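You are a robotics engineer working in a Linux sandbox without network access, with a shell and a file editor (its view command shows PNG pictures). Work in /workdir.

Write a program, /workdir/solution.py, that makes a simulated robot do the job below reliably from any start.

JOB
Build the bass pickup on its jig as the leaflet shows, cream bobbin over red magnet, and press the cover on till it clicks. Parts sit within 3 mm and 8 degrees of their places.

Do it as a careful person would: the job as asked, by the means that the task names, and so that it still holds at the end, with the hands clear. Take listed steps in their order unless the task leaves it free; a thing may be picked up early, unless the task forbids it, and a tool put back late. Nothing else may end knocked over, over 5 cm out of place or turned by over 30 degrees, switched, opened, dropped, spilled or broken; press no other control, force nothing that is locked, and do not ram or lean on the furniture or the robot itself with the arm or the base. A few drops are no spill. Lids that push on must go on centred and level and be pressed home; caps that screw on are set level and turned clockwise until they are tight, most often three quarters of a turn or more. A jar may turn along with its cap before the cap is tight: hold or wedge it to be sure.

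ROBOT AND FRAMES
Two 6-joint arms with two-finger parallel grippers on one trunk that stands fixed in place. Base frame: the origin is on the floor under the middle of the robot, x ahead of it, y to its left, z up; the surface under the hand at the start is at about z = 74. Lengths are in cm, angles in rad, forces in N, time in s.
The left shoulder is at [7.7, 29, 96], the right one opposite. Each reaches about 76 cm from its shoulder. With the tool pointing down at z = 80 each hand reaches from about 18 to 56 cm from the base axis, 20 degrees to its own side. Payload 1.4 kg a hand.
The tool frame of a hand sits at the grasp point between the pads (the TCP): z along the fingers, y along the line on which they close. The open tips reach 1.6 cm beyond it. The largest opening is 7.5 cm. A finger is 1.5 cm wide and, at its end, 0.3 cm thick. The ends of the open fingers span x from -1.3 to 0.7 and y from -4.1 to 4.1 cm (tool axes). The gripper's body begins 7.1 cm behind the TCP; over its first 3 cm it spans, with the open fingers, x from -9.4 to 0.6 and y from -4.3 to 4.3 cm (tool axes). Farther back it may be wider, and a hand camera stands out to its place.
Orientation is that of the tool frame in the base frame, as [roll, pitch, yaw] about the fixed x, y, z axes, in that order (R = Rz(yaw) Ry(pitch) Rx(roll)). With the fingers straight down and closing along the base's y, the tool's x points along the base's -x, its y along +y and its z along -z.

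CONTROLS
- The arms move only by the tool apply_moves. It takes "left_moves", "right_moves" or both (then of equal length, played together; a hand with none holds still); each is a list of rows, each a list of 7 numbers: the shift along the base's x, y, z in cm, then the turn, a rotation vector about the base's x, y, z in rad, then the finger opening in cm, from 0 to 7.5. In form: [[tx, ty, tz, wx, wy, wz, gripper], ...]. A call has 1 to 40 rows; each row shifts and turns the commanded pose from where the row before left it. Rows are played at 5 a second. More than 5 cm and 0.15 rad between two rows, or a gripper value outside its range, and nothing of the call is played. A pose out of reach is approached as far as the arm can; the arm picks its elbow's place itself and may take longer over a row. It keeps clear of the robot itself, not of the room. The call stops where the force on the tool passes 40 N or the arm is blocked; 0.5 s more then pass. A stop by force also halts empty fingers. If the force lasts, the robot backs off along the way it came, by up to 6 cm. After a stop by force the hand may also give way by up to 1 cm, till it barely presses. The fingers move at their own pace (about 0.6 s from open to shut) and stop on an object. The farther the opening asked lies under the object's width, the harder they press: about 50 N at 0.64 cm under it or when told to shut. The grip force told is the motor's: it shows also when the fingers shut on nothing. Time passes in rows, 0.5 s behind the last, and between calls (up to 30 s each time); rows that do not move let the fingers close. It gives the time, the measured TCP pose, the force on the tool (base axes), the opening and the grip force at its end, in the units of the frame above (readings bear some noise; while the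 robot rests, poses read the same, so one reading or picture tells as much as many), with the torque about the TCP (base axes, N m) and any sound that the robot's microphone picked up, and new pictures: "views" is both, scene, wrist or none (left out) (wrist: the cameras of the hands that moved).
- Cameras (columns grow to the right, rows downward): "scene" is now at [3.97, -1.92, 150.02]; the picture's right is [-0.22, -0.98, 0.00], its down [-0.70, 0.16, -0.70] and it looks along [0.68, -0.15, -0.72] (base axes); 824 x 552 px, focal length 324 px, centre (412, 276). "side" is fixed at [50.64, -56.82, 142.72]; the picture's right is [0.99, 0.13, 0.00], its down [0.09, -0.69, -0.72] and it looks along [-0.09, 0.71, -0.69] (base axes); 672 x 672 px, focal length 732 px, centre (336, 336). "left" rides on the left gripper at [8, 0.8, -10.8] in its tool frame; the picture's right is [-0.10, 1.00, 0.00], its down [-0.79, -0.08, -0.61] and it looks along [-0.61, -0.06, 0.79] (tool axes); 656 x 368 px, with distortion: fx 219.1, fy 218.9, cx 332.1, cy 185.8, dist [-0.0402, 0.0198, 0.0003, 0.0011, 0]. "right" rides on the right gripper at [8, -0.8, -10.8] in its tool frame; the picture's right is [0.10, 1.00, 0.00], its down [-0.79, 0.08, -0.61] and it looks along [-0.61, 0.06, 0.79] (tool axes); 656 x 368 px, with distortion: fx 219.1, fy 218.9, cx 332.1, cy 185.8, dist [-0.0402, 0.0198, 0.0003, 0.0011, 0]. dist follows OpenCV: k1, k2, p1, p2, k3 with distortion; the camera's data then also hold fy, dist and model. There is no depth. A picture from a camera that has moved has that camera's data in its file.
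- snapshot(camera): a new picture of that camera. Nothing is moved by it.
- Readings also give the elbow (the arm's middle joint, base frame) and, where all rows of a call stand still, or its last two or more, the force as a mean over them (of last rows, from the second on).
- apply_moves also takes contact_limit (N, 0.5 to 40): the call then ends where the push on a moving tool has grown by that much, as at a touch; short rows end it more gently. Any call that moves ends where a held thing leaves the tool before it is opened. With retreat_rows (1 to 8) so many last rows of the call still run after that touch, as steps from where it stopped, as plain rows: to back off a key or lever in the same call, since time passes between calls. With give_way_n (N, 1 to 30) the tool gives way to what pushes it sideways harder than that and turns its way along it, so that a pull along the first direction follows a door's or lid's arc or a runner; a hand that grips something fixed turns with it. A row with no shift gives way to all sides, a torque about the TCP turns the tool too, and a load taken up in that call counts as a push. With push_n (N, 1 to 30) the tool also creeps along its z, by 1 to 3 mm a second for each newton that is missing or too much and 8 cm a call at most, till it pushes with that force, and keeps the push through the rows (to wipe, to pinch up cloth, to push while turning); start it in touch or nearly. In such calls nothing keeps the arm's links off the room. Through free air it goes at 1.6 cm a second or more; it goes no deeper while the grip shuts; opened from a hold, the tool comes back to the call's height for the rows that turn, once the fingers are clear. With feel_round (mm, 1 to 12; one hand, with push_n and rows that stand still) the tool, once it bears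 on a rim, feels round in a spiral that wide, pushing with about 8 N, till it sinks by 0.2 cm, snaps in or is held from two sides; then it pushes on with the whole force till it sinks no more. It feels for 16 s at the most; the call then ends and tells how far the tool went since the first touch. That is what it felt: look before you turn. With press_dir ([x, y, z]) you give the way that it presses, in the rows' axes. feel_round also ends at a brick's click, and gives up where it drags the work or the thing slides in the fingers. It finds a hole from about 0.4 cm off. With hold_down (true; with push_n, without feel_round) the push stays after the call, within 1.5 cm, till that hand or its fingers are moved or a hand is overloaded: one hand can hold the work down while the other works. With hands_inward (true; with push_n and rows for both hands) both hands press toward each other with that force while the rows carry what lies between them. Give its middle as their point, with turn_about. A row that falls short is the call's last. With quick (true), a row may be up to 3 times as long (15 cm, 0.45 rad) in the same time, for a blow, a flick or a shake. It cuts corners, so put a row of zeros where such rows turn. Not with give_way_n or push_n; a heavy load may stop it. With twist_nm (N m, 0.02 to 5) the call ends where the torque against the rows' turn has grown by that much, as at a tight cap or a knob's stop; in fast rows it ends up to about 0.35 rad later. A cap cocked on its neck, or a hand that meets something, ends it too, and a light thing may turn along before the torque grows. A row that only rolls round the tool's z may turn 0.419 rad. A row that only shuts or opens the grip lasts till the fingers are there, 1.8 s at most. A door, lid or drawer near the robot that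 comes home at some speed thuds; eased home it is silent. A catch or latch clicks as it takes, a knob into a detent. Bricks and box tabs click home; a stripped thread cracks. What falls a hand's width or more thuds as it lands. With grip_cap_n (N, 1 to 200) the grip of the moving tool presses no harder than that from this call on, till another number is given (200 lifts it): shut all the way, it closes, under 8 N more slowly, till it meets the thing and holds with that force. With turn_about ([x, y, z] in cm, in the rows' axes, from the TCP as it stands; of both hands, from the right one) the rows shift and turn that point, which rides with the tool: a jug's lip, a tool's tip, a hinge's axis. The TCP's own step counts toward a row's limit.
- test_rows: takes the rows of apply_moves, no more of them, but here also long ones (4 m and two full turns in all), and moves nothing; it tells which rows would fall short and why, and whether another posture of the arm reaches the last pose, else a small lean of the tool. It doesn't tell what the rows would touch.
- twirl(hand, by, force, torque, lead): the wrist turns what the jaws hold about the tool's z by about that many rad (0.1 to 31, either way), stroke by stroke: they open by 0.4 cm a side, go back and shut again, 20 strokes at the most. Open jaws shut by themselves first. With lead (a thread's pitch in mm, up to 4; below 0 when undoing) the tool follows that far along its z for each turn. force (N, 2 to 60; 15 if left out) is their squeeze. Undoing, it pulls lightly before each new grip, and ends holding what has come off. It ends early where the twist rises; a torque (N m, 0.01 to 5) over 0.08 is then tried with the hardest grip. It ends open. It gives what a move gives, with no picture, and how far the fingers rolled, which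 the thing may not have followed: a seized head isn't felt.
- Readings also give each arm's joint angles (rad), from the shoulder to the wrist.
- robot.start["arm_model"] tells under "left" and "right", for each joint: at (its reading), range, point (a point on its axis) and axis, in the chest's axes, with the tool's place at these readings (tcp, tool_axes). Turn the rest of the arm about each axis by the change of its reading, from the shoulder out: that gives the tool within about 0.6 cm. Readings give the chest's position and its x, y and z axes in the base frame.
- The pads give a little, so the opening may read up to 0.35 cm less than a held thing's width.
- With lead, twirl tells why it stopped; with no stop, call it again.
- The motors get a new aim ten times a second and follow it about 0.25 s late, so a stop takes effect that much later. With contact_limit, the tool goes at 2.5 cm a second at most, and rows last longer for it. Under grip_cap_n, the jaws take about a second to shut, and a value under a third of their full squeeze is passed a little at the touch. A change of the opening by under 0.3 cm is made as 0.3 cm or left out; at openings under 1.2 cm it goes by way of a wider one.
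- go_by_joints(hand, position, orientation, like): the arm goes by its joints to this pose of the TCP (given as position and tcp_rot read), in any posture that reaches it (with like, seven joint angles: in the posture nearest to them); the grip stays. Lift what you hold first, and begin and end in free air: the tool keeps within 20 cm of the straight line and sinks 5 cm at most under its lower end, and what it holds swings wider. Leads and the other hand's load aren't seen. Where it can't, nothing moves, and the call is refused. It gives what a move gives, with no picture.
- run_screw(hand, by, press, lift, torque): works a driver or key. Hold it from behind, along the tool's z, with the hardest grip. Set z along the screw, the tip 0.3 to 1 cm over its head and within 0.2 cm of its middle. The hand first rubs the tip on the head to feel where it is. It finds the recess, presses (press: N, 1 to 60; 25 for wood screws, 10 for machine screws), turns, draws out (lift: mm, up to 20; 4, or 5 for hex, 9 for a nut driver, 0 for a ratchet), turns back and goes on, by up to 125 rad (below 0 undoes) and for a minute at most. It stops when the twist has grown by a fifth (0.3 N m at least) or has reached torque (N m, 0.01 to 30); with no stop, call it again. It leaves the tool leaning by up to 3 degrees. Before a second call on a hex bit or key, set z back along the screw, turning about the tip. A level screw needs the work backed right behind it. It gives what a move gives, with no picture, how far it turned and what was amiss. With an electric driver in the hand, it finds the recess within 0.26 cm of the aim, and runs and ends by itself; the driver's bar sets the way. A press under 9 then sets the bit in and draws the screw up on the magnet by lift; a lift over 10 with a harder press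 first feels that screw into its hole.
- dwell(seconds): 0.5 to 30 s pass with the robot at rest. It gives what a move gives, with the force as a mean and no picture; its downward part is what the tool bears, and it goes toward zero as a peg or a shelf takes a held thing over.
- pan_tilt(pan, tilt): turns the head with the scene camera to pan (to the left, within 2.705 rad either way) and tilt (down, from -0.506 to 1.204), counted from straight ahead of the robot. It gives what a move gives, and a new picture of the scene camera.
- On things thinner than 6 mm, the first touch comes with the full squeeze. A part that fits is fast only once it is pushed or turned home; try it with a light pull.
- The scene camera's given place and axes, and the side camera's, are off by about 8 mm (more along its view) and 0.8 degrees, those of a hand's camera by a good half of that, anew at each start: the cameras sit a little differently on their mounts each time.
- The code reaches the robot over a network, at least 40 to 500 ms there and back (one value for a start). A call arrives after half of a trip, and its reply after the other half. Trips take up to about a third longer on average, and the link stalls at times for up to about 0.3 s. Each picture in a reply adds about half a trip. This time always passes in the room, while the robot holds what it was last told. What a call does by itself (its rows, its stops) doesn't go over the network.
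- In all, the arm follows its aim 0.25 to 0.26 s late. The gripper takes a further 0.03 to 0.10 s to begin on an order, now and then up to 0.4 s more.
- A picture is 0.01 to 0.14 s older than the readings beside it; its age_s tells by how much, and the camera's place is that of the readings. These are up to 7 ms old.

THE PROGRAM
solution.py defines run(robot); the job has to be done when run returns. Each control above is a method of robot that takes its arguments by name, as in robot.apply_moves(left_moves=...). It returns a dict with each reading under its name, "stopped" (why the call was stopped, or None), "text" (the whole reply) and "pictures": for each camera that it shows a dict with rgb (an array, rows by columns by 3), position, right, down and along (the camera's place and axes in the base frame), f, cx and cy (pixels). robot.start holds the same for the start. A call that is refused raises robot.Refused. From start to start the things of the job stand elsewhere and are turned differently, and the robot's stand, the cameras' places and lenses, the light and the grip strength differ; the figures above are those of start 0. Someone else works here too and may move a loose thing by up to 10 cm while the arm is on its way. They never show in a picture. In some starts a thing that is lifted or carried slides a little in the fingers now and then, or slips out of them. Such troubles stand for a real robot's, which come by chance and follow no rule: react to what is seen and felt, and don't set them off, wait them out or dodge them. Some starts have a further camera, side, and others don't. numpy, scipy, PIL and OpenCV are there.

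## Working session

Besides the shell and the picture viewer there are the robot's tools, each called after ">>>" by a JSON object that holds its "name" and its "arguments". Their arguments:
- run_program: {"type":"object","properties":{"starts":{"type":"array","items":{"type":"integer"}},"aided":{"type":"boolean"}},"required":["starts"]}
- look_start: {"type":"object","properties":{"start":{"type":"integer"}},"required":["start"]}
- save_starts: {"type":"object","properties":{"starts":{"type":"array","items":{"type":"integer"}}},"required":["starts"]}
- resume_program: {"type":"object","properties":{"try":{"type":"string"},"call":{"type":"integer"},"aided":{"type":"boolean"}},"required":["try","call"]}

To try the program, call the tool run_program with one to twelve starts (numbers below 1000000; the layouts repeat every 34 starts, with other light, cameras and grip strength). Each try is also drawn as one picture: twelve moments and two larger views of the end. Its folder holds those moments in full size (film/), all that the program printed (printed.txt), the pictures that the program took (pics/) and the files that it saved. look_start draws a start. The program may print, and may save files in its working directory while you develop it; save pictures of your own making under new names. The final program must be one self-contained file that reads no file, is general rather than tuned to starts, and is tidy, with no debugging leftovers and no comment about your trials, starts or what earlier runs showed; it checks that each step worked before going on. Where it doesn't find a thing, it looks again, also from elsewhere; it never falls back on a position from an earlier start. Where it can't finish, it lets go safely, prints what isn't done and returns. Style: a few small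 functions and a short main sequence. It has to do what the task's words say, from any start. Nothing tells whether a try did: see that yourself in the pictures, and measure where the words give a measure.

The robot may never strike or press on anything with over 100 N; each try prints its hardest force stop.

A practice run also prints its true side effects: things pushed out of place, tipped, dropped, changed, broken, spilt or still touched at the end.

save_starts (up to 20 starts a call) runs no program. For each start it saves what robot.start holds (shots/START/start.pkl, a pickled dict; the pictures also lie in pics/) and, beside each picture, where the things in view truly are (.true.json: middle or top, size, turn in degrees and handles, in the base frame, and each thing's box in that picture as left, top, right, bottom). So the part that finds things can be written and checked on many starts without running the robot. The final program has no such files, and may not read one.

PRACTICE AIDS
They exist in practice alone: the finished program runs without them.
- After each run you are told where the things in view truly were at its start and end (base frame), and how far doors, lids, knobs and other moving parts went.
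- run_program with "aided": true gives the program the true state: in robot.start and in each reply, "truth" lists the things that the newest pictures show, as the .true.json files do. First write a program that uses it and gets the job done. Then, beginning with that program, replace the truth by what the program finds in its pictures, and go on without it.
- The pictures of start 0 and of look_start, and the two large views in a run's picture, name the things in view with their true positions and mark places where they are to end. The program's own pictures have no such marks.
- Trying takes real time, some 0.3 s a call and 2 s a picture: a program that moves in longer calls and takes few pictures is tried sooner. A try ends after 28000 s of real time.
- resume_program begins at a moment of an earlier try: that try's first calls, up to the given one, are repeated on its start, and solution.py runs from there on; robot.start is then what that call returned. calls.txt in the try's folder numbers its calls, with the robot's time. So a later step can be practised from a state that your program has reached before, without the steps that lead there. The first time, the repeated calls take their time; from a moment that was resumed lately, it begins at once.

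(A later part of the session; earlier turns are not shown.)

```bash
cd /workdir && ls && cat mk.sh && cat src/a_geom.py src/b_vision.py
```

```text
__pycache__
ba.pkl
ba.py
cams.pkl
dev
err.pkl
fing.py
fing2.py
fv.pkl
geo.py
kin.py
m0.png
m1.png
mk.sh
mont.py
ov.py
pics
runs
shots
sim0.py
solution.py
src
start0
t1.py
t10.py
t11.py
t12.py
t13.py
t14.py
t15.py
t16.py
t2.py
t3.py
t4.py
t5.py
t6.py
t7.py
t8.py
t9.py
tl.py
#!/bin/sh
cd /workdir; cat src/*.py dev/hook.py "$@" > solution.py; python3 -m py_compile solution.py
"""Builds a bass pickup on its jig with two soft-jointed arms.

The parts are found by colour and measured by fitting their edges in the hand
cameras' pictures. Every grasp and every placing is checked, and tried again
where it has failed. Lengths are in cm; poses are 4 x 4 matrices.
"""
from collections import namedtuple
from itertools import product

import cv2
import numpy as np
from numpy.linalg import inv, norm
from scipy.spatial import ConvexHull
from scipy.spatial.transform import Rotation

TABLE = 74.0
UP = np.array([0.0, 0.0, 1.0])
RNG = np.random.default_rng(0)


# ---------------------------------------------------------------- geometry

def unit(v):
    return v / np.maximum(norm(v, axis=-1, keepdims=True), 1e-12)


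def pose(place=(0, 0, 0), turn=(0, 0, 0)):
    """A pose from a place and a rotation matrix or vector."""
    turn = np.array(turn, float)
    T = np.eye(4)
    T[:3, :3] = turn if turn.ndim == 2 else cv2.Rodrigues(turn)[0]
    T[:3, 3] = place
    return T


def spin(axis, degrees):
    return pose(turn=np.eye(3)[axis] * np.radians(degrees))


def level(x, y, z, yaw):
    return pose((x, y, z)) @ spin(2, yaw)


def heading(T):
    return np.degrees(np.arctan2(T[1, 0], T[0, 0]))


def apply(T, points):
    return np.asarray(points) @ T[:3, :3].T + T[:3, 3]


def nudge(T, step):
    """T shifted by step[:3] and turned by step[3:] about its own origin."""
    moved = pose(turn=step[3:]) @ T
    moved[:3, 3] = T[:3, 3] + step[:3]
    return moved


def gap(A, B):
    """The step that nudges A onto B."""
    turn = Rotation.from_matrix(B[:3, :3] @ A[:3, :3].T).as_rotvec()
    return np.r_[B[:3, 3] - A[:3, 3], turn]


def tilt(T):
    return np.degrees(np.arccos(np.clip(T[2, 2], -1, 1)))


def raised(T, height):
    return pose((0, 0, height)) @ T


def doubt(*sd):
    """A pose covariance from three deviations in cm and three in degrees."""
    return np.diag(np.r_[sd[:3], np.radians(sd[3:])] ** 2)


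# ------------------------------------------------------------------ shapes
# An edge sample is a row: point, direction, the normals of the two faces that
# meet there, and a radius where it stands for the side of a rod.

def line(a, b, count, face=UP, other=None, radius=0.0):
    a, b = np.array(a, float), np.array(b, float)
    along = np.linspace(0, 1, count + 2)[1:-1]
    rest = np.r_[unit(b - a), face, face if other is None else other, radius]
    return np.c_[a + np.outer(along, b - a), np.tile(rest, (count, 1))]


def arc(x, y, z, radius, count, start=0.0, span=360.0, foot=False):
    angle = np.radians(start + span * (np.arange(count) + 0.5) / count)
    out = np.c_[np.cos(angle), np.sin(angle), 0 * angle]
    face = out if foot else 0 * out + UP
    return np.c_[radius * out + (x, y, z), np.cross(UP, out), face, face, 0 * angle]


def outline(length, width, z, radius=0.0, y=0.0, foot=False, pitch=0.4):
    """The rim of a rounded rectangle: a top face, or the foot of its walls."""
    rows = []
    for k, (sx, sy) in enumerate([(1, 1), (-1, 1), (-1, -1), (1, -1)]):
        corner = np.array([sx * (length / 2 - radius), y + sy * (width / 2 - radius), z])
        out = spin(2, 90 * k)[:3, 0]
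        run = (length if k % 2 else width) - 2 * radius
        end = corner + radius * out
        rows.append(line(end - run * np.cross(UP, out), end, round(run / pitch), out if foot else UP))
        if radius:
            rows.append(arc(*corner, radius, round(5 * radius), 90 * k, 90, foot))
    return np.vstack(rows)


def rod(x, y, z0, z1, radius, count):
    return np.vstack([line((x, y, z0), (x, y, z1), count, radius=s * radius) for s in (1, -1)])


def carried(T, edges):
    return np.c_[apply(T, edges[:, :3]), (edges[:, 3:12].reshape(-1, 3) @ T[:3, :3].T).reshape(-1, 9), edges[:, 12]]


def block(length, width, z0, z1, x=0.0, y=0.0):
    return np.array(list(product((x - length / 2, x + length / 2), (y - width / 2, y + width / 2), (z0, z1))))


def bar_edges(size):
    rows = []
    for axis, sa, sb in product(range(3), (1, -1), (1, -1)):
        along, a, b = np.roll(np.eye(3), -axis, 0)
        middle, half = (sa * a + sb * b) * size / 2, along * size / 2
        rows.append(line(middle - half, middle + half, max(2, round(size[axis] / 0.4)), sa * a, sb * b))
    return np.vstack(rows)


def frame_points(*size):
    return bar_edges(np.array(size))[:, :3]


def plate_edges():
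    rows = []
    for sx, sy in product((1, -1), repeat=2):
        rim = np.array([(0, 2.5, 0), (4.66, 2.5, 0), (4.66, 0.81, 0), (5.5, 0.51, 0), (5.73, 0, 0)]) * (sx, sy, 1)
        for a, b, count in zip(rim, rim[1:], (11, 5, 2, 1)):
            out = sx * sy * unit(np.cross(UP, b - a))
            rows += [line(a + 0.125 * UP, b + 0.125 * UP, count), line(a - 0.125 * UP, b - 0.125 * UP, count, out)]
        rows += [rod(3.9 * sx, 1.1 * sy, 0.2, 1.25, 0.15, 3), arc(5.2 * sx, 0, 0.125, 0.23, 4, 90 - 90 * sy, 180)]
    return np.vstack(rows)


def finger_edges(opening):
    rows = []
    for s in (1, -1):
        path = np.array([(-3.333, 0, -2.5), (-0.709, 0, 1.315), (0.706, 0, 1.315), (0.706, 0.234, 1.315),
                         (0.706, 0.708, -1.355), (0.706, 2.2, -4.916)])
        path[:, 1] = s * (path[:, 1] + opening / 2)
        rows += [line(a, b, n, (1, 0, 0)) for a, b, n in zip(path, path[1:], (16, 0, 1, 10, 16))]
    return np.vstack(rows)


def finger_hulls(opening):
    cuts = [(1.32, -0.71, 0.24), (-1.36, -2.55, 0.71), (-4.9, -4.6, 2.2), (-7.0, -6.0, 2.8)]
    return [np.array([(x, s * (opening / 2 + y), z) for z, back, thick in pair
                      for x, y in ((0.71, 0), (0.71, thick), (back, 0), (back, 0.2))])
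            for s in (1, -1) for pair in (cuts[:2], cuts[1:])]


def finger_points(opening):
    return np.vstack([np.linspace(hull[i], hull[j], 12) for hull in finger_hulls(opening)
                      for i, j in ((0, 4), (1, 5), (2, 6), (0, 2), (1, 3))])


POLE_X = 1.95 * np.array([-1.5, -0.5, 0.5, 1.5])
GRIPPER_BODY = block(10.1, 11.0, -11.0, -6.9, x=-4.35)
HAND_BULK = np.vstack([frame_points(10, width, height)[::2] - (4.4, 0, back)
                       for width, height, back in ((8.6, 3, 8.6), (11, 4, 12.1), (8, 13, 20.6))])
CAMERA_BULK = frame_points(4.2, 4.2, 2.3)[::2] - (0, 0, 1.15)
SIZES = dict(jig=(15, 9.6, 2.0), tray=(14, 7, 1.15), rest=(3.5, 2.0, 0.3), plate=(9.3, 5.0, 0.25), magnet=(7.2, 1.2, 0.6),
             bobbin=(8.6, 2.1, 1.2), cover=(9.15, 4.83, 2.1), pole=(0.95, 0.95, 1.8))
BOXES = dict(plate=[block(9.3, 5, -0.125, 0.125), block(8.1, 2.5, 0, 1.5)],
             rest=[block(0.95, 5.9, -0.15, 0.75, x=x) for x in (2.2, -2.2)],
             amplifier=[block(14.2, 32, 0, 5.8, x=-7.1), block(6, 28, 0, 11.8, x=-3.5), block(7, 29.4, 0, 17.5, x=-10.2)])
EDGES = dict(
    jig=[outline(15, 9.6, 1, 0.5, pitch=0.5)]
    + [e for s in (1, -1) for e in (outline(3.4, 1.29, 1, y=3.72 * s), arc(-6.6 * s, 3.6 * s, 1, 0.35, 8),
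                                    rod(5.2 * s, 0, 1.1, 1.8, 0.195, 3))],
    tray=[outline(14, 7, 0.575, 0.4, pitch=0.5)],
    rest=[line((x, -2.9, 0.75), (x, 2.9, 0.75), 14) for x in (2.68, 1.72, -1.72, -2.68)]
    + [line((-1.7, y, 0.15), (1.7, y, 0.15), 8) for y in (1, -1)],
    plate=[plate_edges()],
    magnet=[bar_edges(np.array([7.16, 1.16, 0.57]))],
    bobbin=[outline(8.6, 2.11, 0.6, 0.85)] + [arc(x, 0, 0.6, 0.485, 12) for x in POLE_X]
    + [arc(x, 0, 0.6, 0.17, 6) for x in (3.9, -3.9)],
    cover=[outline(9.15, 4.83, 1.05, 0.77), outline(9.15, 4.83, -1.05, 0.77, foot=True)]
    + [arc(x, y, 1.05, 0.527, 10) for x, y in product(POLE_X, (1.1, -1.1))],
    pole=[rod(0, 0, -0.85, 0.85, 0.475, 8), arc(0, 0, 0.9, 0.44, 14), arc(0, 0, -0.87, 0.46, 14, foot=True)])


# ------------------------------------------------------------------ vision

# Colour against the bench's wood: brightness, red over green, green over blue.
COLOURS = dict(jig=(0.5, -0.24, -0.13), tray=(0.0, -0.6, -0.7), rest=(0.2, -0.3, -0.02), plate=(-0.05, -0.12, 0.41),
               red=(-0.35, 0.72, -0.33), blue=(-0.2, -0.6, -0.92), cream=(0.68, -0.35, -0.38),
               black=(-0.55, -0.24, -0.4), cover=(-0.8, -0.28, -0.41), amplifier=(-0.55, 0.36, -0.36))
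CELL = 0.2
Fit = namedtuple("Fit", "match seen pose cov")  # match: the share of the seen samples that lie on picture edges


class Thing:
    """Something on the bench. While a hand holds it, its pose is in that hand's frame."""

    def __init__(self, name, kind):
        self.name, self.kind, self.size = name, kind, np.array(SIZES[kind], float)
        self.edges, self.hull = np.vstack(EDGES[kind]), block(*self.size[:2], -self.size[2] / 2, self.size[2] / 2)
        self.boxes = BOXES.get(kind, [self.hull])
        self.pose, self.holder, self.match = np.eye(4), None, 0.0
        self.base, self.offset, self.fixed = None, None, False

    def seats(self):
        """Its place in the pickup, either way round."""
        return [self.base.pose @ self.offset @ spin(2, turn) for turn in (0, 180)]


class View:
    """One picture with its lens, and the camera's pose as the robot reads it."""

    def __init__(self, shot):
        self.focal = np.array([shot["f"], shot.get("fy", shot["f"])])
        self.centre = np.array([shot["cx"], shot["cy"]])
        self.lens = np.array(shot.get("dist", [0] * 5), float)
        axes = np.array([shot["right"], shot["down"], shot["along"]]).T
        self.pose = pose(shot["position"], Rotation.from_matrix(axes).as_matrix())
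        self.image = cv2.GaussianBlur(np.asarray(shot["rgb"], np.float32), (0, 0), 0.6)
        self.used = False

    def project(self, points):
        x, y = (points[:, :2] / np.maximum(points[:, 2:], 0.5)).T
        k1, k2, p1, p2 = self.lens[:4]
        r = np.minimum(x * x + y * y, 5)
        k = 1 + k1 * r + k2 * r * r
        bent = np.c_[x * k + 2 * p1 * x * y + p2 * (r + 2 * x * x), y * k + 2 * p2 * x * y + p1 * (r + 2 * y * y)]
        return bent * self.focal + self.centre

    def inside(self, pixels):
        return ((pixels > 3) & (pixels < np.array(self.image.shape[1::-1]) - 4)).all(-1)

    def sample(self, pixels):
        return cv2.remap(self.image, pixels.astype(np.float32), None, cv2.INTER_CUBIC, borderMode=cv2.BORDER_REPLICATE)

    def tints(self, pixels):
        """Colours at these pixels, relative to the wood in the picture."""
        axes = np.array([[1 / 3, 1, 0], [1 / 3, -1, 1], [1 / 3, 0, -1]])
        every = np.log(self.image[::3, ::3].reshape(-1, 3) + 8) @ axes
        wood = (abs(every[:, 1] - 0.43) < 0.17) & (abs(every[:, 2] - 0.58) < 0.27) & (every[:, 0] > 4.2)
        usual = np.median(every[wood], 0) if wood.sum() > 200 else (4.85, 0.42, 0.58)
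        return np.log(np.maximum(self.sample(pixels), 0) + 8) @ axes - usual


def hidden(points, hull):
    """Which of these points, in the camera's frame, lie behind the convex hull."""
    planes = ConvexHull(hull).equations
    rate = points @ planes[:, :3].T
    depth = -planes[:, 3] / np.where(abs(rate) < 1e-9, 1e-9, rate)
    enter, leave = np.where(rate < 0, depth, -9).max(1), np.where(rate >= 0, depth, 9).min(1)
    return (enter < leave) & (enter < 0.99) & (leave > 0)


def likeness(tints, name):
    colour = np.array(COLOURS[name])
    leeway = np.r_[0.25 if colour[0] > 0.4 else 0.45, np.full(2, 0.06 + 0.22 * norm(colour[1:]))]
    return np.exp(-0.5 * (((tints - colour) / leeway) ** 2).sum(-1))


def colour_map(view, camera, name, middle, reach, hulls=()):
    """A level grid about middle, and how much each of its cells has the named colour."""
    ticks = np.arange(-reach, reach, CELL)
    grid = np.stack(np.meshgrid(ticks, ticks, [0], indexing="ij"), -1)[:, :, 0] + middle
    points = apply(inv(camera), grid.reshape(-1, 3))
    pixels = view.project(points)
    seen = view.inside(pixels) & (points[:, 2] > 2)
    for hull in hulls:
        seen[seen] = ~hidden(points[seen], hull)
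    alike = likeness(view.tints(pixels.reshape(len(ticks), -1, 2)), name)
    return grid, np.where(seen.reshape(alike.shape), np.minimum(2 * alike, 1), 0.3).astype(np.float32)


def find(view, camera, thing, middle, reach, hulls=()):
    """The best level pose of a thing by colour and outline, near middle, and its score."""
    rise = 0 if thing.kind in ("magnet", "cover") else thing.size[2] / 2
    grid, alike = colour_map(view, camera, thing.name, middle + rise * UP, reach + 6, hulls)
    away = norm(grid[..., :2] - middle[:2], axis=-1)
    handicap = np.where(away > reach, 9, 0.1 * away / reach)
    half = int(thing.size[0] / 2 / CELL) + 12
    u, v = np.mgrid[-half:half + 1, -half:half + 1] * CELL
    best = (-9, None)
    for yaw in np.arange(0, 180, 3):
        c, s = np.cos(np.radians(yaw)), np.sin(np.radians(yaw))
        beyond = np.maximum(abs(c * u + s * v) - thing.size[0] / 2, abs(c * v - s * u) - thing.size[1] / 2)
        core = np.clip(0.5 - beyond / CELL, 0, 1)
        ring = np.clip(0.5 - (beyond - 0.9) / CELL, 0, 1) - core
        score = cv2.filter2D(alike, -1, core / core.sum() - ring / ring.sum()) - handicap
        at = np.unravel_index(score.argmax(), score.shape)
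        if score[at] > best[0]:
            best = (score[at], level(*grid[at][:2], middle[2], yaw))
    return best[1], best[0]


def trace(view, edges, T):
    """Camera points, pixels and picture normals of edge samples, and which face the camera."""
    points, along = apply(T, edges[:, :3]), edges[:, 3:6] @ T[:3, :3].T
    points = points + edges[:, 12:] * unit(np.cross(along, points))
    pixels = view.project(points)
    run = view.project(points + 0.01 * along) - pixels
    sight = unit(points) @ T[:3, :3]
    facing = np.minimum((edges[:, 6:9] * sight).sum(1), (edges[:, 9:12] * sight).sum(1)) < -0.12
    facing = np.where(edges[:, 12] != 0, norm(np.cross(edges[:, 3:6], sight), axis=1) > 0.4, facing)
    return points, pixels, unit(np.c_[run[:, 1], -run[:, 0]]), facing & (points[:, 2] > 2) & view.inside(pixels)


def edge_peaks(view, pixels, normals, radius):
    """The four strongest picture edges along each normal: offsets in pixels and weights."""
    steps = np.arange(-radius - 1.5, radius + 1.6, 0.5)
    path = pixels[:, None] + steps[None, :, None] * normals[:, None]
    side = 0.8 * np.c_[-normals[:, 1], normals[:, 0]][:, None]
    one, two = view.sample(path + side), view.sample(path - side)
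    slope = norm((one + two)[:, 2:] - (one + two)[:, :-2], axis=2) / 2
    strength = np.maximum(slope - 0.5 * norm(one - two, axis=2)[:, 1:-1], 0)[:, 1:-1]
    a, b, c = slope[:, :-2], slope[:, 1:-1], slope[:, 2:]
    weight = ((b > a) & (b >= c)) * strength ** 1.5 / (strength ** 1.5 + 40)
    offset = steps[2:-2] + 0.25 * np.clip((a - c) / np.minimum(a - 2 * b + c, -1e-6), -1, 1)
    top = np.argsort(-weight, 1)[:, :4]
    return np.take_along_axis(offset, top, 1), np.take_along_axis(weight, top, 1)


def align(slopes, offsets, weights, prior, home, starts, widths):
    """From many starts, the step that lays most samples on picture edges."""
    steps = starts
    for width in widths:
        near = weights * np.exp(-0.5 * ((offsets - (steps @ slopes.T)[..., None]) / width) ** 2)
        share = near / (near.sum(2, keepdims=True) + 0.25) / (width + 0.15) ** 2
        info = (slopes.T * share.sum(2)[:, None]) @ slopes + prior
        steps = np.linalg.solve(info, ((share * offsets).sum(2) @ slopes + prior @ home)[..., None])[..., 0]
    match = (weights * np.exp(-0.5 * ((offsets - (steps @ slopes.T)[..., None]) / 0.7) ** 2)).max(2)
    best = (match.sum(1) - 0.25 * (((steps - home) @ prior) * (steps - home)).sum(1)).argmax()
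    return steps[best], inv(info[best]), match[best]


def fit(view, edges, place, start, cov, guess=None):
    """Move a pose within its covariance till the edges, which place(pose) puts before the camera, fit the picture.

    A guess is a rough pose of the edges in the camera's frame.
    """
    def linearise(x):
        _, pixels, normals, seen = trace(view, edges, place(nudge(start, x)))
        moves = [trace(view, edges, place(nudge(start, x + d)))[1] - pixels for d in 1e-5 * np.eye(6)]
        return pixels, normals, seen, np.stack(moves, -1) / 1e-5

    x, spread = np.zeros(6), cov + 1e-9 * np.eye(6)
    prior = inv(spread)
    for _ in range(0 if guess is None else 3):
        pixels, _, _, moves = linearise(x)
        aims = trace(view, edges, guess)[1]
        use = view.inside(aims)
        A, b, trust = moves[use].reshape(-1, 6), (aims - pixels)[use].ravel(), 0.25 / max(use.sum(), 1)
        spread = inv(trust * A.T @ A + prior)
        x = x + spread @ (trust * A.T @ b - prior @ x)
    for scale, tries, widths in ((1, 80, (3, 3, 2, 2, 1.4, 1, 0.8)), (0.35, 30, (1.5, 1.2, 1, 0.8, 0.7)),
                                 (0, 1, (0.9, 0.7, 0.6, 0.5)), (0, 1, (0.6, 0.5, 0.5))):
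        pixels, normals, seen, moves = linearise(x)
        if seen.sum() < 8:
            return Fit(0.0, 0, start, cov)
        slopes = np.einsum("ni,nid->nd", normals[seen], moves[seen])
        starts = scale * RNG.standard_normal((tries, 6)) @ np.linalg.cholesky(spread).T
        starts[0] = 0
        radius = np.clip(2.5 * (starts @ slopes.T).std(), 3, 16)
        step, result, match = align(slopes, *edge_peaks(view, pixels[seen], normals[seen], radius),
                                    prior, -x, starts, widths)
        x = x + step
    return Fit(match.mean(), len(match), nudge(start, x), result)
```

```bash
cd /workdir && cat src/c_arm.py src/d_job.py
```

```text
# -------------------------------------------------------------------- arms

JOINTS = [0, 1, 3, 4, 5, 6]
FRICTION = np.array([4.5, 18, 16, 16, 8, 8]) * 1e-3  # how far each joint trails its command
BACKLASH = np.array([2.5, 1.6, 1.2, 2.0, 4.5, 2.0]) * 1e-3
STIFFNESS = np.array([80, 80, 80, 10, 10, 10.0])  # N m per rad
CORNER = np.array([0.55, 0, 1.63])  # the fingertips' corner on the camera's side


class Mishap(Exception):
    """A step did not go as planned."""


def attitude(yaw, lean):
    """Fingers down, the camera behind them as seen along yaw, the tips leant away from it."""
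    return spin(2, yaw) @ spin(1, 180 - lean)


class Hand:
    """An arm whose pose is the true one, as far as its camera has shown the readings' errors."""

    def __init__(self, robot, side):
        self.robot, self.side, self.sign = robot, side, 1 if side == "left" else -1
        model, chest = robot.start["arm_model"][side], np.array(robot.start["chest position"])
        self.q = self.zero = np.array(model["at"])[JOINTS]
        self.limits = (np.array(model["range"])[JOINTS] + np.outer([0.1, 0.1, 0.2, 0.07, 0.1, 0.05], (1, -1))).T
        self.points, self.axes = np.array(model["point"])[JOINTS] + chest, unit(np.array(model["axis"])[JOINTS])
        self.tool = pose(model["tcp"] + chest, Rotation.from_matrix(np.array(model["tool_axes"]).T).as_matrix())
        self.bias = np.zeros(9)  # six joint offsets and a shift of the base
        self.bias_cov = np.diag([0.025, 0.006, 0.008, 0.035, 0.03, 0.04, 1.5, 1.3, 0.3]) ** 2
        self.sag, self.grip, self.view = np.zeros(6), 7.5, None
        self.read(robot.start)
        self.command = self.q
        self.eye = inv(self.reading) @ View(robot.start["pictures"][side]).pose

    def chain(self, q):
        """The tool's pose at these joint angles, and its Jacobian."""
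        T, points, axes = np.eye(4), [], []
        for point, axis, angle in zip(self.points, self.axes, q - self.zero):
            points.append(apply(T, point))
            axes.append(T[:3, :3] @ axis)
            turn = cv2.Rodrigues(axis * angle)[0]
            T = T @ pose(point - turn @ point, turn)
        T = T @ self.tool
        return T, np.c_[np.cross(axes, T[:3, 3] - points), axes].T

    def solve(self, target, q, limits=(-9, 9)):
        """Joint angles as near to the target as the limits allow, and the miss that is left."""
        scale = np.array([1, 1, 1, 12, 12, 12])
        for _ in range(25):
            T, J = self.chain(q)
            miss, J = gap(T, target) * scale, J * scale[:, None]
            if norm(miss) < 1e-3:
                break
            pull = J.T @ miss
            J = J * ~((q <= limits[0]) & (pull < 0) | (q >= limits[1]) & (pull > 0))
            step = np.linalg.solve(J.T @ J + np.eye(6), J.T @ miss)
            q = np.clip(q + step / max(1, abs(step).max() / 0.4), *limits)
        return q, norm(miss)

    def joints(self, target, q=None, margin=0.0):
        """The joint readings at which the tool truly is at the target, and the miss."""
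        q = np.array([0, 0.9, 1.1, 0.8, 1.57, 0]) if q is None else q
        q, miss = self.solve(pose(-self.bias[6:]) @ target, q + self.bias[:6],
                             self.limits + self.bias[:6] + np.outer((1, -1), margin))
        return q - self.bias[:6], miss

    def reaches(self, target, margin):
        return self.joints(target, margin=margin)[1] < 0.03 and self.joints(raised(target, 2.5))[1] < 0.3

    def at(self, q):
        return pose(self.bias[6:]) @ self.chain(q + self.bias[:6])[0]

    def sees(self, thing):
        """From the frame in which the thing's pose is given to the camera's."""
        return inv(self.eye if thing.holder is self else self.pose @ self.eye)

    def bulk(self):
        return np.vstack([HAND_BULK, apply(self.eye, CAMERA_BULK)])

    def read(self, reply):
        self.reply, self.opening = reply, reply[self.side + "_opening"]
        turn = Rotation.from_euler("xyz", reply[self.side + "_tcp_rot"]).as_matrix()
        self.reading = pose(reply[self.side + "_position"], turn)
        self.q = self.solve(self.reading, np.array(reply[self.side + "_joint angles"])[JOINTS])[0]
        self.predict()

    def predict(self):
        T, J = self.chain(self.q + self.bias[:6])
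        self.pose, self.slopes = pose(self.bias[6:]) @ T, np.c_[J, np.eye(6)[:, :3]]
        self.cov = self.slopes @ self.bias_cov @ self.slopes.T

    def loosen(self, factor):
        self.bias_cov = self.bias_cov + np.diag(factor * np.r_[BACKLASH, 0.03, 0.03, 0.03]) ** 2
        self.predict()

    def learn(self, seen, cov):
        """Take in a measured pose of the tool."""
        gain = self.bias_cov @ self.slopes.T @ inv(self.cov)
        self.bias_cov = self.bias_cov - gain @ (self.cov - cov) @ gain.T
        for _ in range(2):
            self.bias = self.bias + gain @ gap(self.pose, seen)
            self.predict()

    def play(self, path, grip=None, look=False, **options):
        """Command these joint angles, one set a row."""
        self.grip = self.grip if grip is None else float(np.clip(grip, 0, 7.5))
        rows, before = [], self.chain(self.command)[0]
        for q in path:
            after = self.chain(q)[0]
            step = gap(before, after)
            count = int(max(norm(step[:3]) / 4.8, norm(step[3:]) / 0.145)) + 1
            rows += [[*map(float, step / count), self.grip]] * count
            before = after
        while rows:
            batch, rows = rows[:40], rows[40:]
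            if look and not rows:
                options["views"] = "wrist"
            self.read(self.robot.apply_moves(**{self.side + "_moves": batch}, **options))
            shots = self.reply.get("pictures") or {}
            self.view = View(shots[self.side]) if self.side in shots else None
            if self.reply["stopped"] or "out of reach" in self.reply["text"]:
                self.command = self.q
                raise Mishap(self.reply["stopped"] or "out of reach")
        self.command = path[-1]

    def hold(self, rows=1, **options):
        self.play([self.command] * rows, **options)

    def route(self, corners):
        """Rows of joint angles through these ones."""
        path = []
        for q, goal in zip(corners, corners[1:]):
            step = gap(self.at(q), self.at(goal))
            count = int(max(norm(step[:3]) / 3, norm(step[3:]) / 0.13, abs(goal - q).max() / 0.15)) + 1
            path += list(np.linspace(q, goal, count + 1)[1:])

    def rise(self, height, **options):
        """Straight up from where the tool is, all joints starting together."""
        back = self.joints(raised(self.pose, height), self.q)[0] - self.q
        start = self.q + self.sag + np.clip(back / abs(back).max() * 5, -1, 1) * FRICTION
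        self.play([start + back * k for k in (0, 0.08, 0.2, 0.4, 0.7, 1, 1)], **options)

    def strain(self, force):
        """How far the joint commands must lead for the tool to push down with this force."""
        return -force * self.chain(self.q)[1][2] / 100 / STIFFNESS

    def settle(self, target, force=0.0, lift=1.2, **options):
        """Ease down onto the target, always the same way, so that the joints' friction repeats."""
        q = self.joints(target, self.q)[0]
        back = self.joints(raised(target, lift), q)[0] - q
        way = np.where((back < 0) & np.isin(range(6), (1, 2, 3)), -1, 1)
        aim, back = q + self.sag - way * FRICTION, back + 0.008 * way
        path = [aim + back + 2 * way * FRICTION] * 3 + [aim + back * 0.6 ** k for k in range(7)]
        self.play(path + [aim + self.strain(force) * k for k in ((0, 0.3, 0.6, 1, 1) if force else (0, 0))], **options)
        if not force:
            self.sag = self.sag + 0.8 * np.clip(q - self.q, -0.03, 0.03)

    def ease(self, target, within, **options):
        """Settle on the target in free air till the tool is that near to it."""
        for _ in range(4):
            self.settle(target, **options)
            if norm(gap(target, self.pose)[:3] * (0.5, 0.5, 1)) < within:
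                break


# ------------------------------------------------------------------- bench

AHEAD = np.array([46, 3, TABLE])
FAINT = 0.33  # the least share of a thing's edges that must show in a picture
LIES = dict(magnet=[(0.3, 0), (0.75, 0), (1.2, 0), (0.6, 90), (1.5, 90), (0.5, 26), (0.5, -26)])


def distance(points, T, corners):
    """How far the nearest point stays outside the box with these corners at pose T."""
    local = apply(inv(T), points)
    return np.maximum(corners.min(0) - local, local - corners.max(0)).max(1).min()


class Bench:
    """What is known of the things on the bench."""

    def __init__(self, robot):
        self.robot = robot
        self.hands = Hand(robot, "left"), Hand(robot, "right")
        self.jig, self.tray, self.rest = (Thing(name, name) for name in ("jig", "tray", "rest"))
        self.parts, self.amplifier = [], []
        plate = self.add("plate", "plate", self.jig, 0, 0, 1.125)
        self.add("red", "magnet", plate, 0, 1.1, 0.425)
        self.add("blue", "magnet", plate, 0, -1.1, 0.425)
        cream = self.add("cream", "bobbin", plate, 0, 1.1, 1.325)
        black = self.add("black", "bobbin", plate, 0, -1.1, 1.325)
        self.poles = [self.add("pole", "pole", bobbin, x, 0, 0.3, -65) for bobbin in (black, cream) for x in POLE_X[::-1]]
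        self.add("cover", "cover", plate, 0, 0, 1.175)
        self.things = [self.jig, self.tray, self.rest] + self.parts
        self.jig.fixed = True

    def add(self, name, kind, base, x, y, z, yaw=0):
        part = Thing(name, kind)
        part.base, part.offset = base, level(x, y, z, yaw)
        self.parts.append(part)
        return part

    def room(self, points, without=None):
        """How far these points stay from the table and all that stands on it."""
        boxes = [(t.pose, box) for t in self.things if not t.holder and t is not without for box in t.boxes]
        return min(points[:, 2].min() - TABLE, *(distance(points, *box) for box in boxes + self.amplifier))

    def travel(self, hand, target, **options):
        """Go to the target by the lowest way that is clear."""
        start, goal = hand.command - hand.sag, hand.joints(target)[0]
        loads = [apply(t.pose, frame_points(*t.size)) for t in self.parts if t.holder is hand]
        points = np.vstack([hand.bulk(), finger_points(hand.opening), *loads])
        ways, low = [], min(hand.pose[2, 3], target[2, 3])
        for height in low + np.array([0, 1.5, 3, 5, 8, 12, 17, 22]):
            tops = [hand.joints(raised(hand.at(q), max(height - hand.at(q)[2, 3], 0)), q)[0] for q in (start, goal)]
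            clear = min(self.room(apply(hand.at(q), points)) for q in np.linspace(*tops, 30))
            ways.append((clear, hand.route([start, *tops, goal, goal])))
            if clear > min(1.2 + 0.06 * norm(gap(hand.pose, target)[:3]), 3):
                break
        hand.play(max(ways, key=lambda way: way[0])[1] + hand.sag, **options)

    def park(self, *hands):
        """Out of the head camera's way, and high over everything."""
        for hand in hands:
            rest = pose((24, 34 * hand.sign, 102)) @ attitude(0, 0)
            if norm(hand.pose[:3, 3] - rest[:3, 3]) > 4:
                self.travel(hand, rest)

    def overview(self, pan=0.0, tilt=1.0):
        self.park(*self.hands)
        return View(self.robot.pan_tilt(pan=pan, tilt=tilt)["pictures"]["scene"])

    def find_fixtures(self, view):
        """The jig with its red side, the tray with its poles, the magnets' rest and the amplifier."""
        hulls = []
        for thing in self.jig, self.tray, self.rest:
            thing.pose, thing.match = find(view, view.pose, thing, AHEAD + thing.size[2] / 2 * UP, 28, hulls)
            hulls.append(apply(inv(view.pose) @ thing.pose, 1.15 * thing.hull))
        labels = apply(inv(view.pose) @ self.jig.pose, [(x, y, 1) for y in (3.7, -3.7) for x in np.linspace(-1.5, 1.5, 9)])
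        redness = view.tints(view.project(labels).reshape(2, -1, 2))[..., 1].mean(1)
        self.jig.pose = self.jig.pose @ spin(2, 180 * (redness[1] > redness[0]))
        sockets = apply(self.tray.pose, list(product((5.4, 1.8, -1.8, -5.4), (1.9, -1.9), [0.925])))
        for pole, socket in zip(self.poles, sorted(sockets, key=lambda p: 2 * p[0] + p[1])):
            pole.pose = level(*socket, heading(self.jig.pose @ pole.offset))
        grid, alike = colour_map(view, view.pose, "amplifier", AHEAD + 5 * UP, 45)
        red = cv2.morphologyEx(np.uint8((alike > 0.6) & (grid[..., 0] < 66)), cv2.MORPH_OPEN, np.ones((4, 4)))
        _, blobs, stats, _ = cv2.connectedComponentsWithStats(red)
        if len(stats) > 1 and stats[1:, 4].max() * CELL ** 2 > 20:
            chassis = grid[blobs == 1 + stats[1:, 4].argmax()]
            end = chassis[abs(chassis[:, 1]).argmin(), 1]
            self.amplifier = [(pose((chassis[:, 0].max(), end + np.copysign(16, end), TABLE)), box) for box in BOXES["amplifier"]]

    def find_parts(self, view):
        for part in self.parts:
            if not part.fixed and part.kind != "pole":
                rise = dict(plate=1.2, magnet=0.3).get(part.kind, 0) + part.size[2] / 2
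                part.pose, part.match = find(view, view.pose, part, AHEAD + rise * UP, 28)

    def hulls(self, hand, things=()):
        """The hand's own hulls and those of the things, in its camera's frame."""
        own = [apply(inv(hand.eye), hull) for hull in finger_hulls(hand.opening) + [GRIPPER_BODY]]
        return own + [apply(hand.sees(t) @ t.pose, t.hull) for t in things if t.holder in (None, hand)]

    def visible(self, hand, thing, T):
        """The edges of the thing at pose T that nothing else hides."""
        points = apply(hand.sees(thing) @ T, thing.edges[:, :3])
        others = [t for t in self.things if t is not thing]
        return thing.edges[~np.any([hidden(points, hull) for hull in self.hulls(hand, others)], 0)]

    def orient(self, hand, guess=None):
        """Correct the hand's pose by the things that stand fast, in its newest picture."""
        hand.view.used = True
        edges = np.vstack([carried(t.pose, self.visible(hand, t, t.pose)) for t in self.things if t.fixed])
        usual = hand.bias_cov
        for slack, enough in ((1, 25), (5, 60)):
            hand.loosen(slack)
            found = fit(hand.view, edges, lambda T: inv(T @ hand.eye), hand.pose, hand.cov, guess)
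            if found.match > 0.45 and found.seen >= enough:
                hand.learn(found.pose, found.cov)
                return True
        hand.bias_cov = usual
        hand.loosen(1)
        return False

    def look(self, hand, thing, cov, others=()):
        """Measure the thing within cov of its pose or else at one of the other pairs of pose and covariance."""
        if hand.view is None:
            hand.hold(look=True)
        if not hand.view.used:
            self.orient(hand)
        to_camera = hand.sees(thing)
        fits = [fit(hand.view, self.visible(hand, thing, T), lambda P: to_camera @ P, T, C) for T, C in [(thing.pose, cov), *others]]
        best = max(fits, key=lambda found: found.match + 0.04 * (found is fits[0]))
        thing.match = best.match
        if best.match > FAINT:
            thing.pose = best.pose
        return best.match > FAINT

    def search(self, hand, thing, reach):
        """The thing's level pose by its colour in the hand's newest picture, or None."""
        guess, score = find(hand.view, hand.pose @ hand.eye, thing, thing.pose[:3, 3], reach, self.hulls(hand))
        return guess @ spin(2, 180 * (guess[:3, 0] @ thing.pose[:3, 0] < 0)) if score > 0.25 else None

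    def spot(self, hand, thing):
        """Look for a part that may have been moved, and may lie at any height or on its side."""
        if thing.kind == "pole":
            return self.look(hand, thing, doubt(0.1, 0.1, 0.03, 1, 1, 0))
        self.orient(hand)
        guess = self.search(hand, thing, 11)
        if guess is None:
            return False
        sight = guess[:3, 3] - (hand.pose @ hand.eye)[:3, 3]
        cov = doubt(0.4, 0.4, 0.3, *[8 if thing.kind == "magnet" else 1] * 2, 4)
        lies = [(pose(sight * (TABLE + z - guess[2, 3]) / sight[2]) @ guess @ spin(0, roll), cov)
                for z, roll in LIES.get(thing.kind, [])]
        thing.pose = guess
        return self.look(hand, thing, cov, lies)

    def calibrate(self, hand):
        """Find how the camera sits on the hand from the fingers, and the hand's errors from the jig."""
        seen = 0
        for k, (yaw, lean) in enumerate([(-10, 15), (40, 10), (-70, 25)]):
            aim = attitude(yaw * hand.sign, lean)
            self.travel(hand, pose(self.jig.pose[:3, 3] + (-7, 7 * hand.sign, 12)) @ aim)
            hand.hold(look=True)
            if k == 0:
                hand.eye = fit(hand.view, finger_edges(hand.opening), inv, hand.eye, doubt(0.4, 0.4, 0.55, 0.4, 0.4, 0.4)).pose
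            guess = self.search(hand, self.jig, 8)
            seen += guess is not None and self.orient(hand, inv(hand.pose @ hand.eye) @ guess @ inv(self.jig.pose))
        return seen
```

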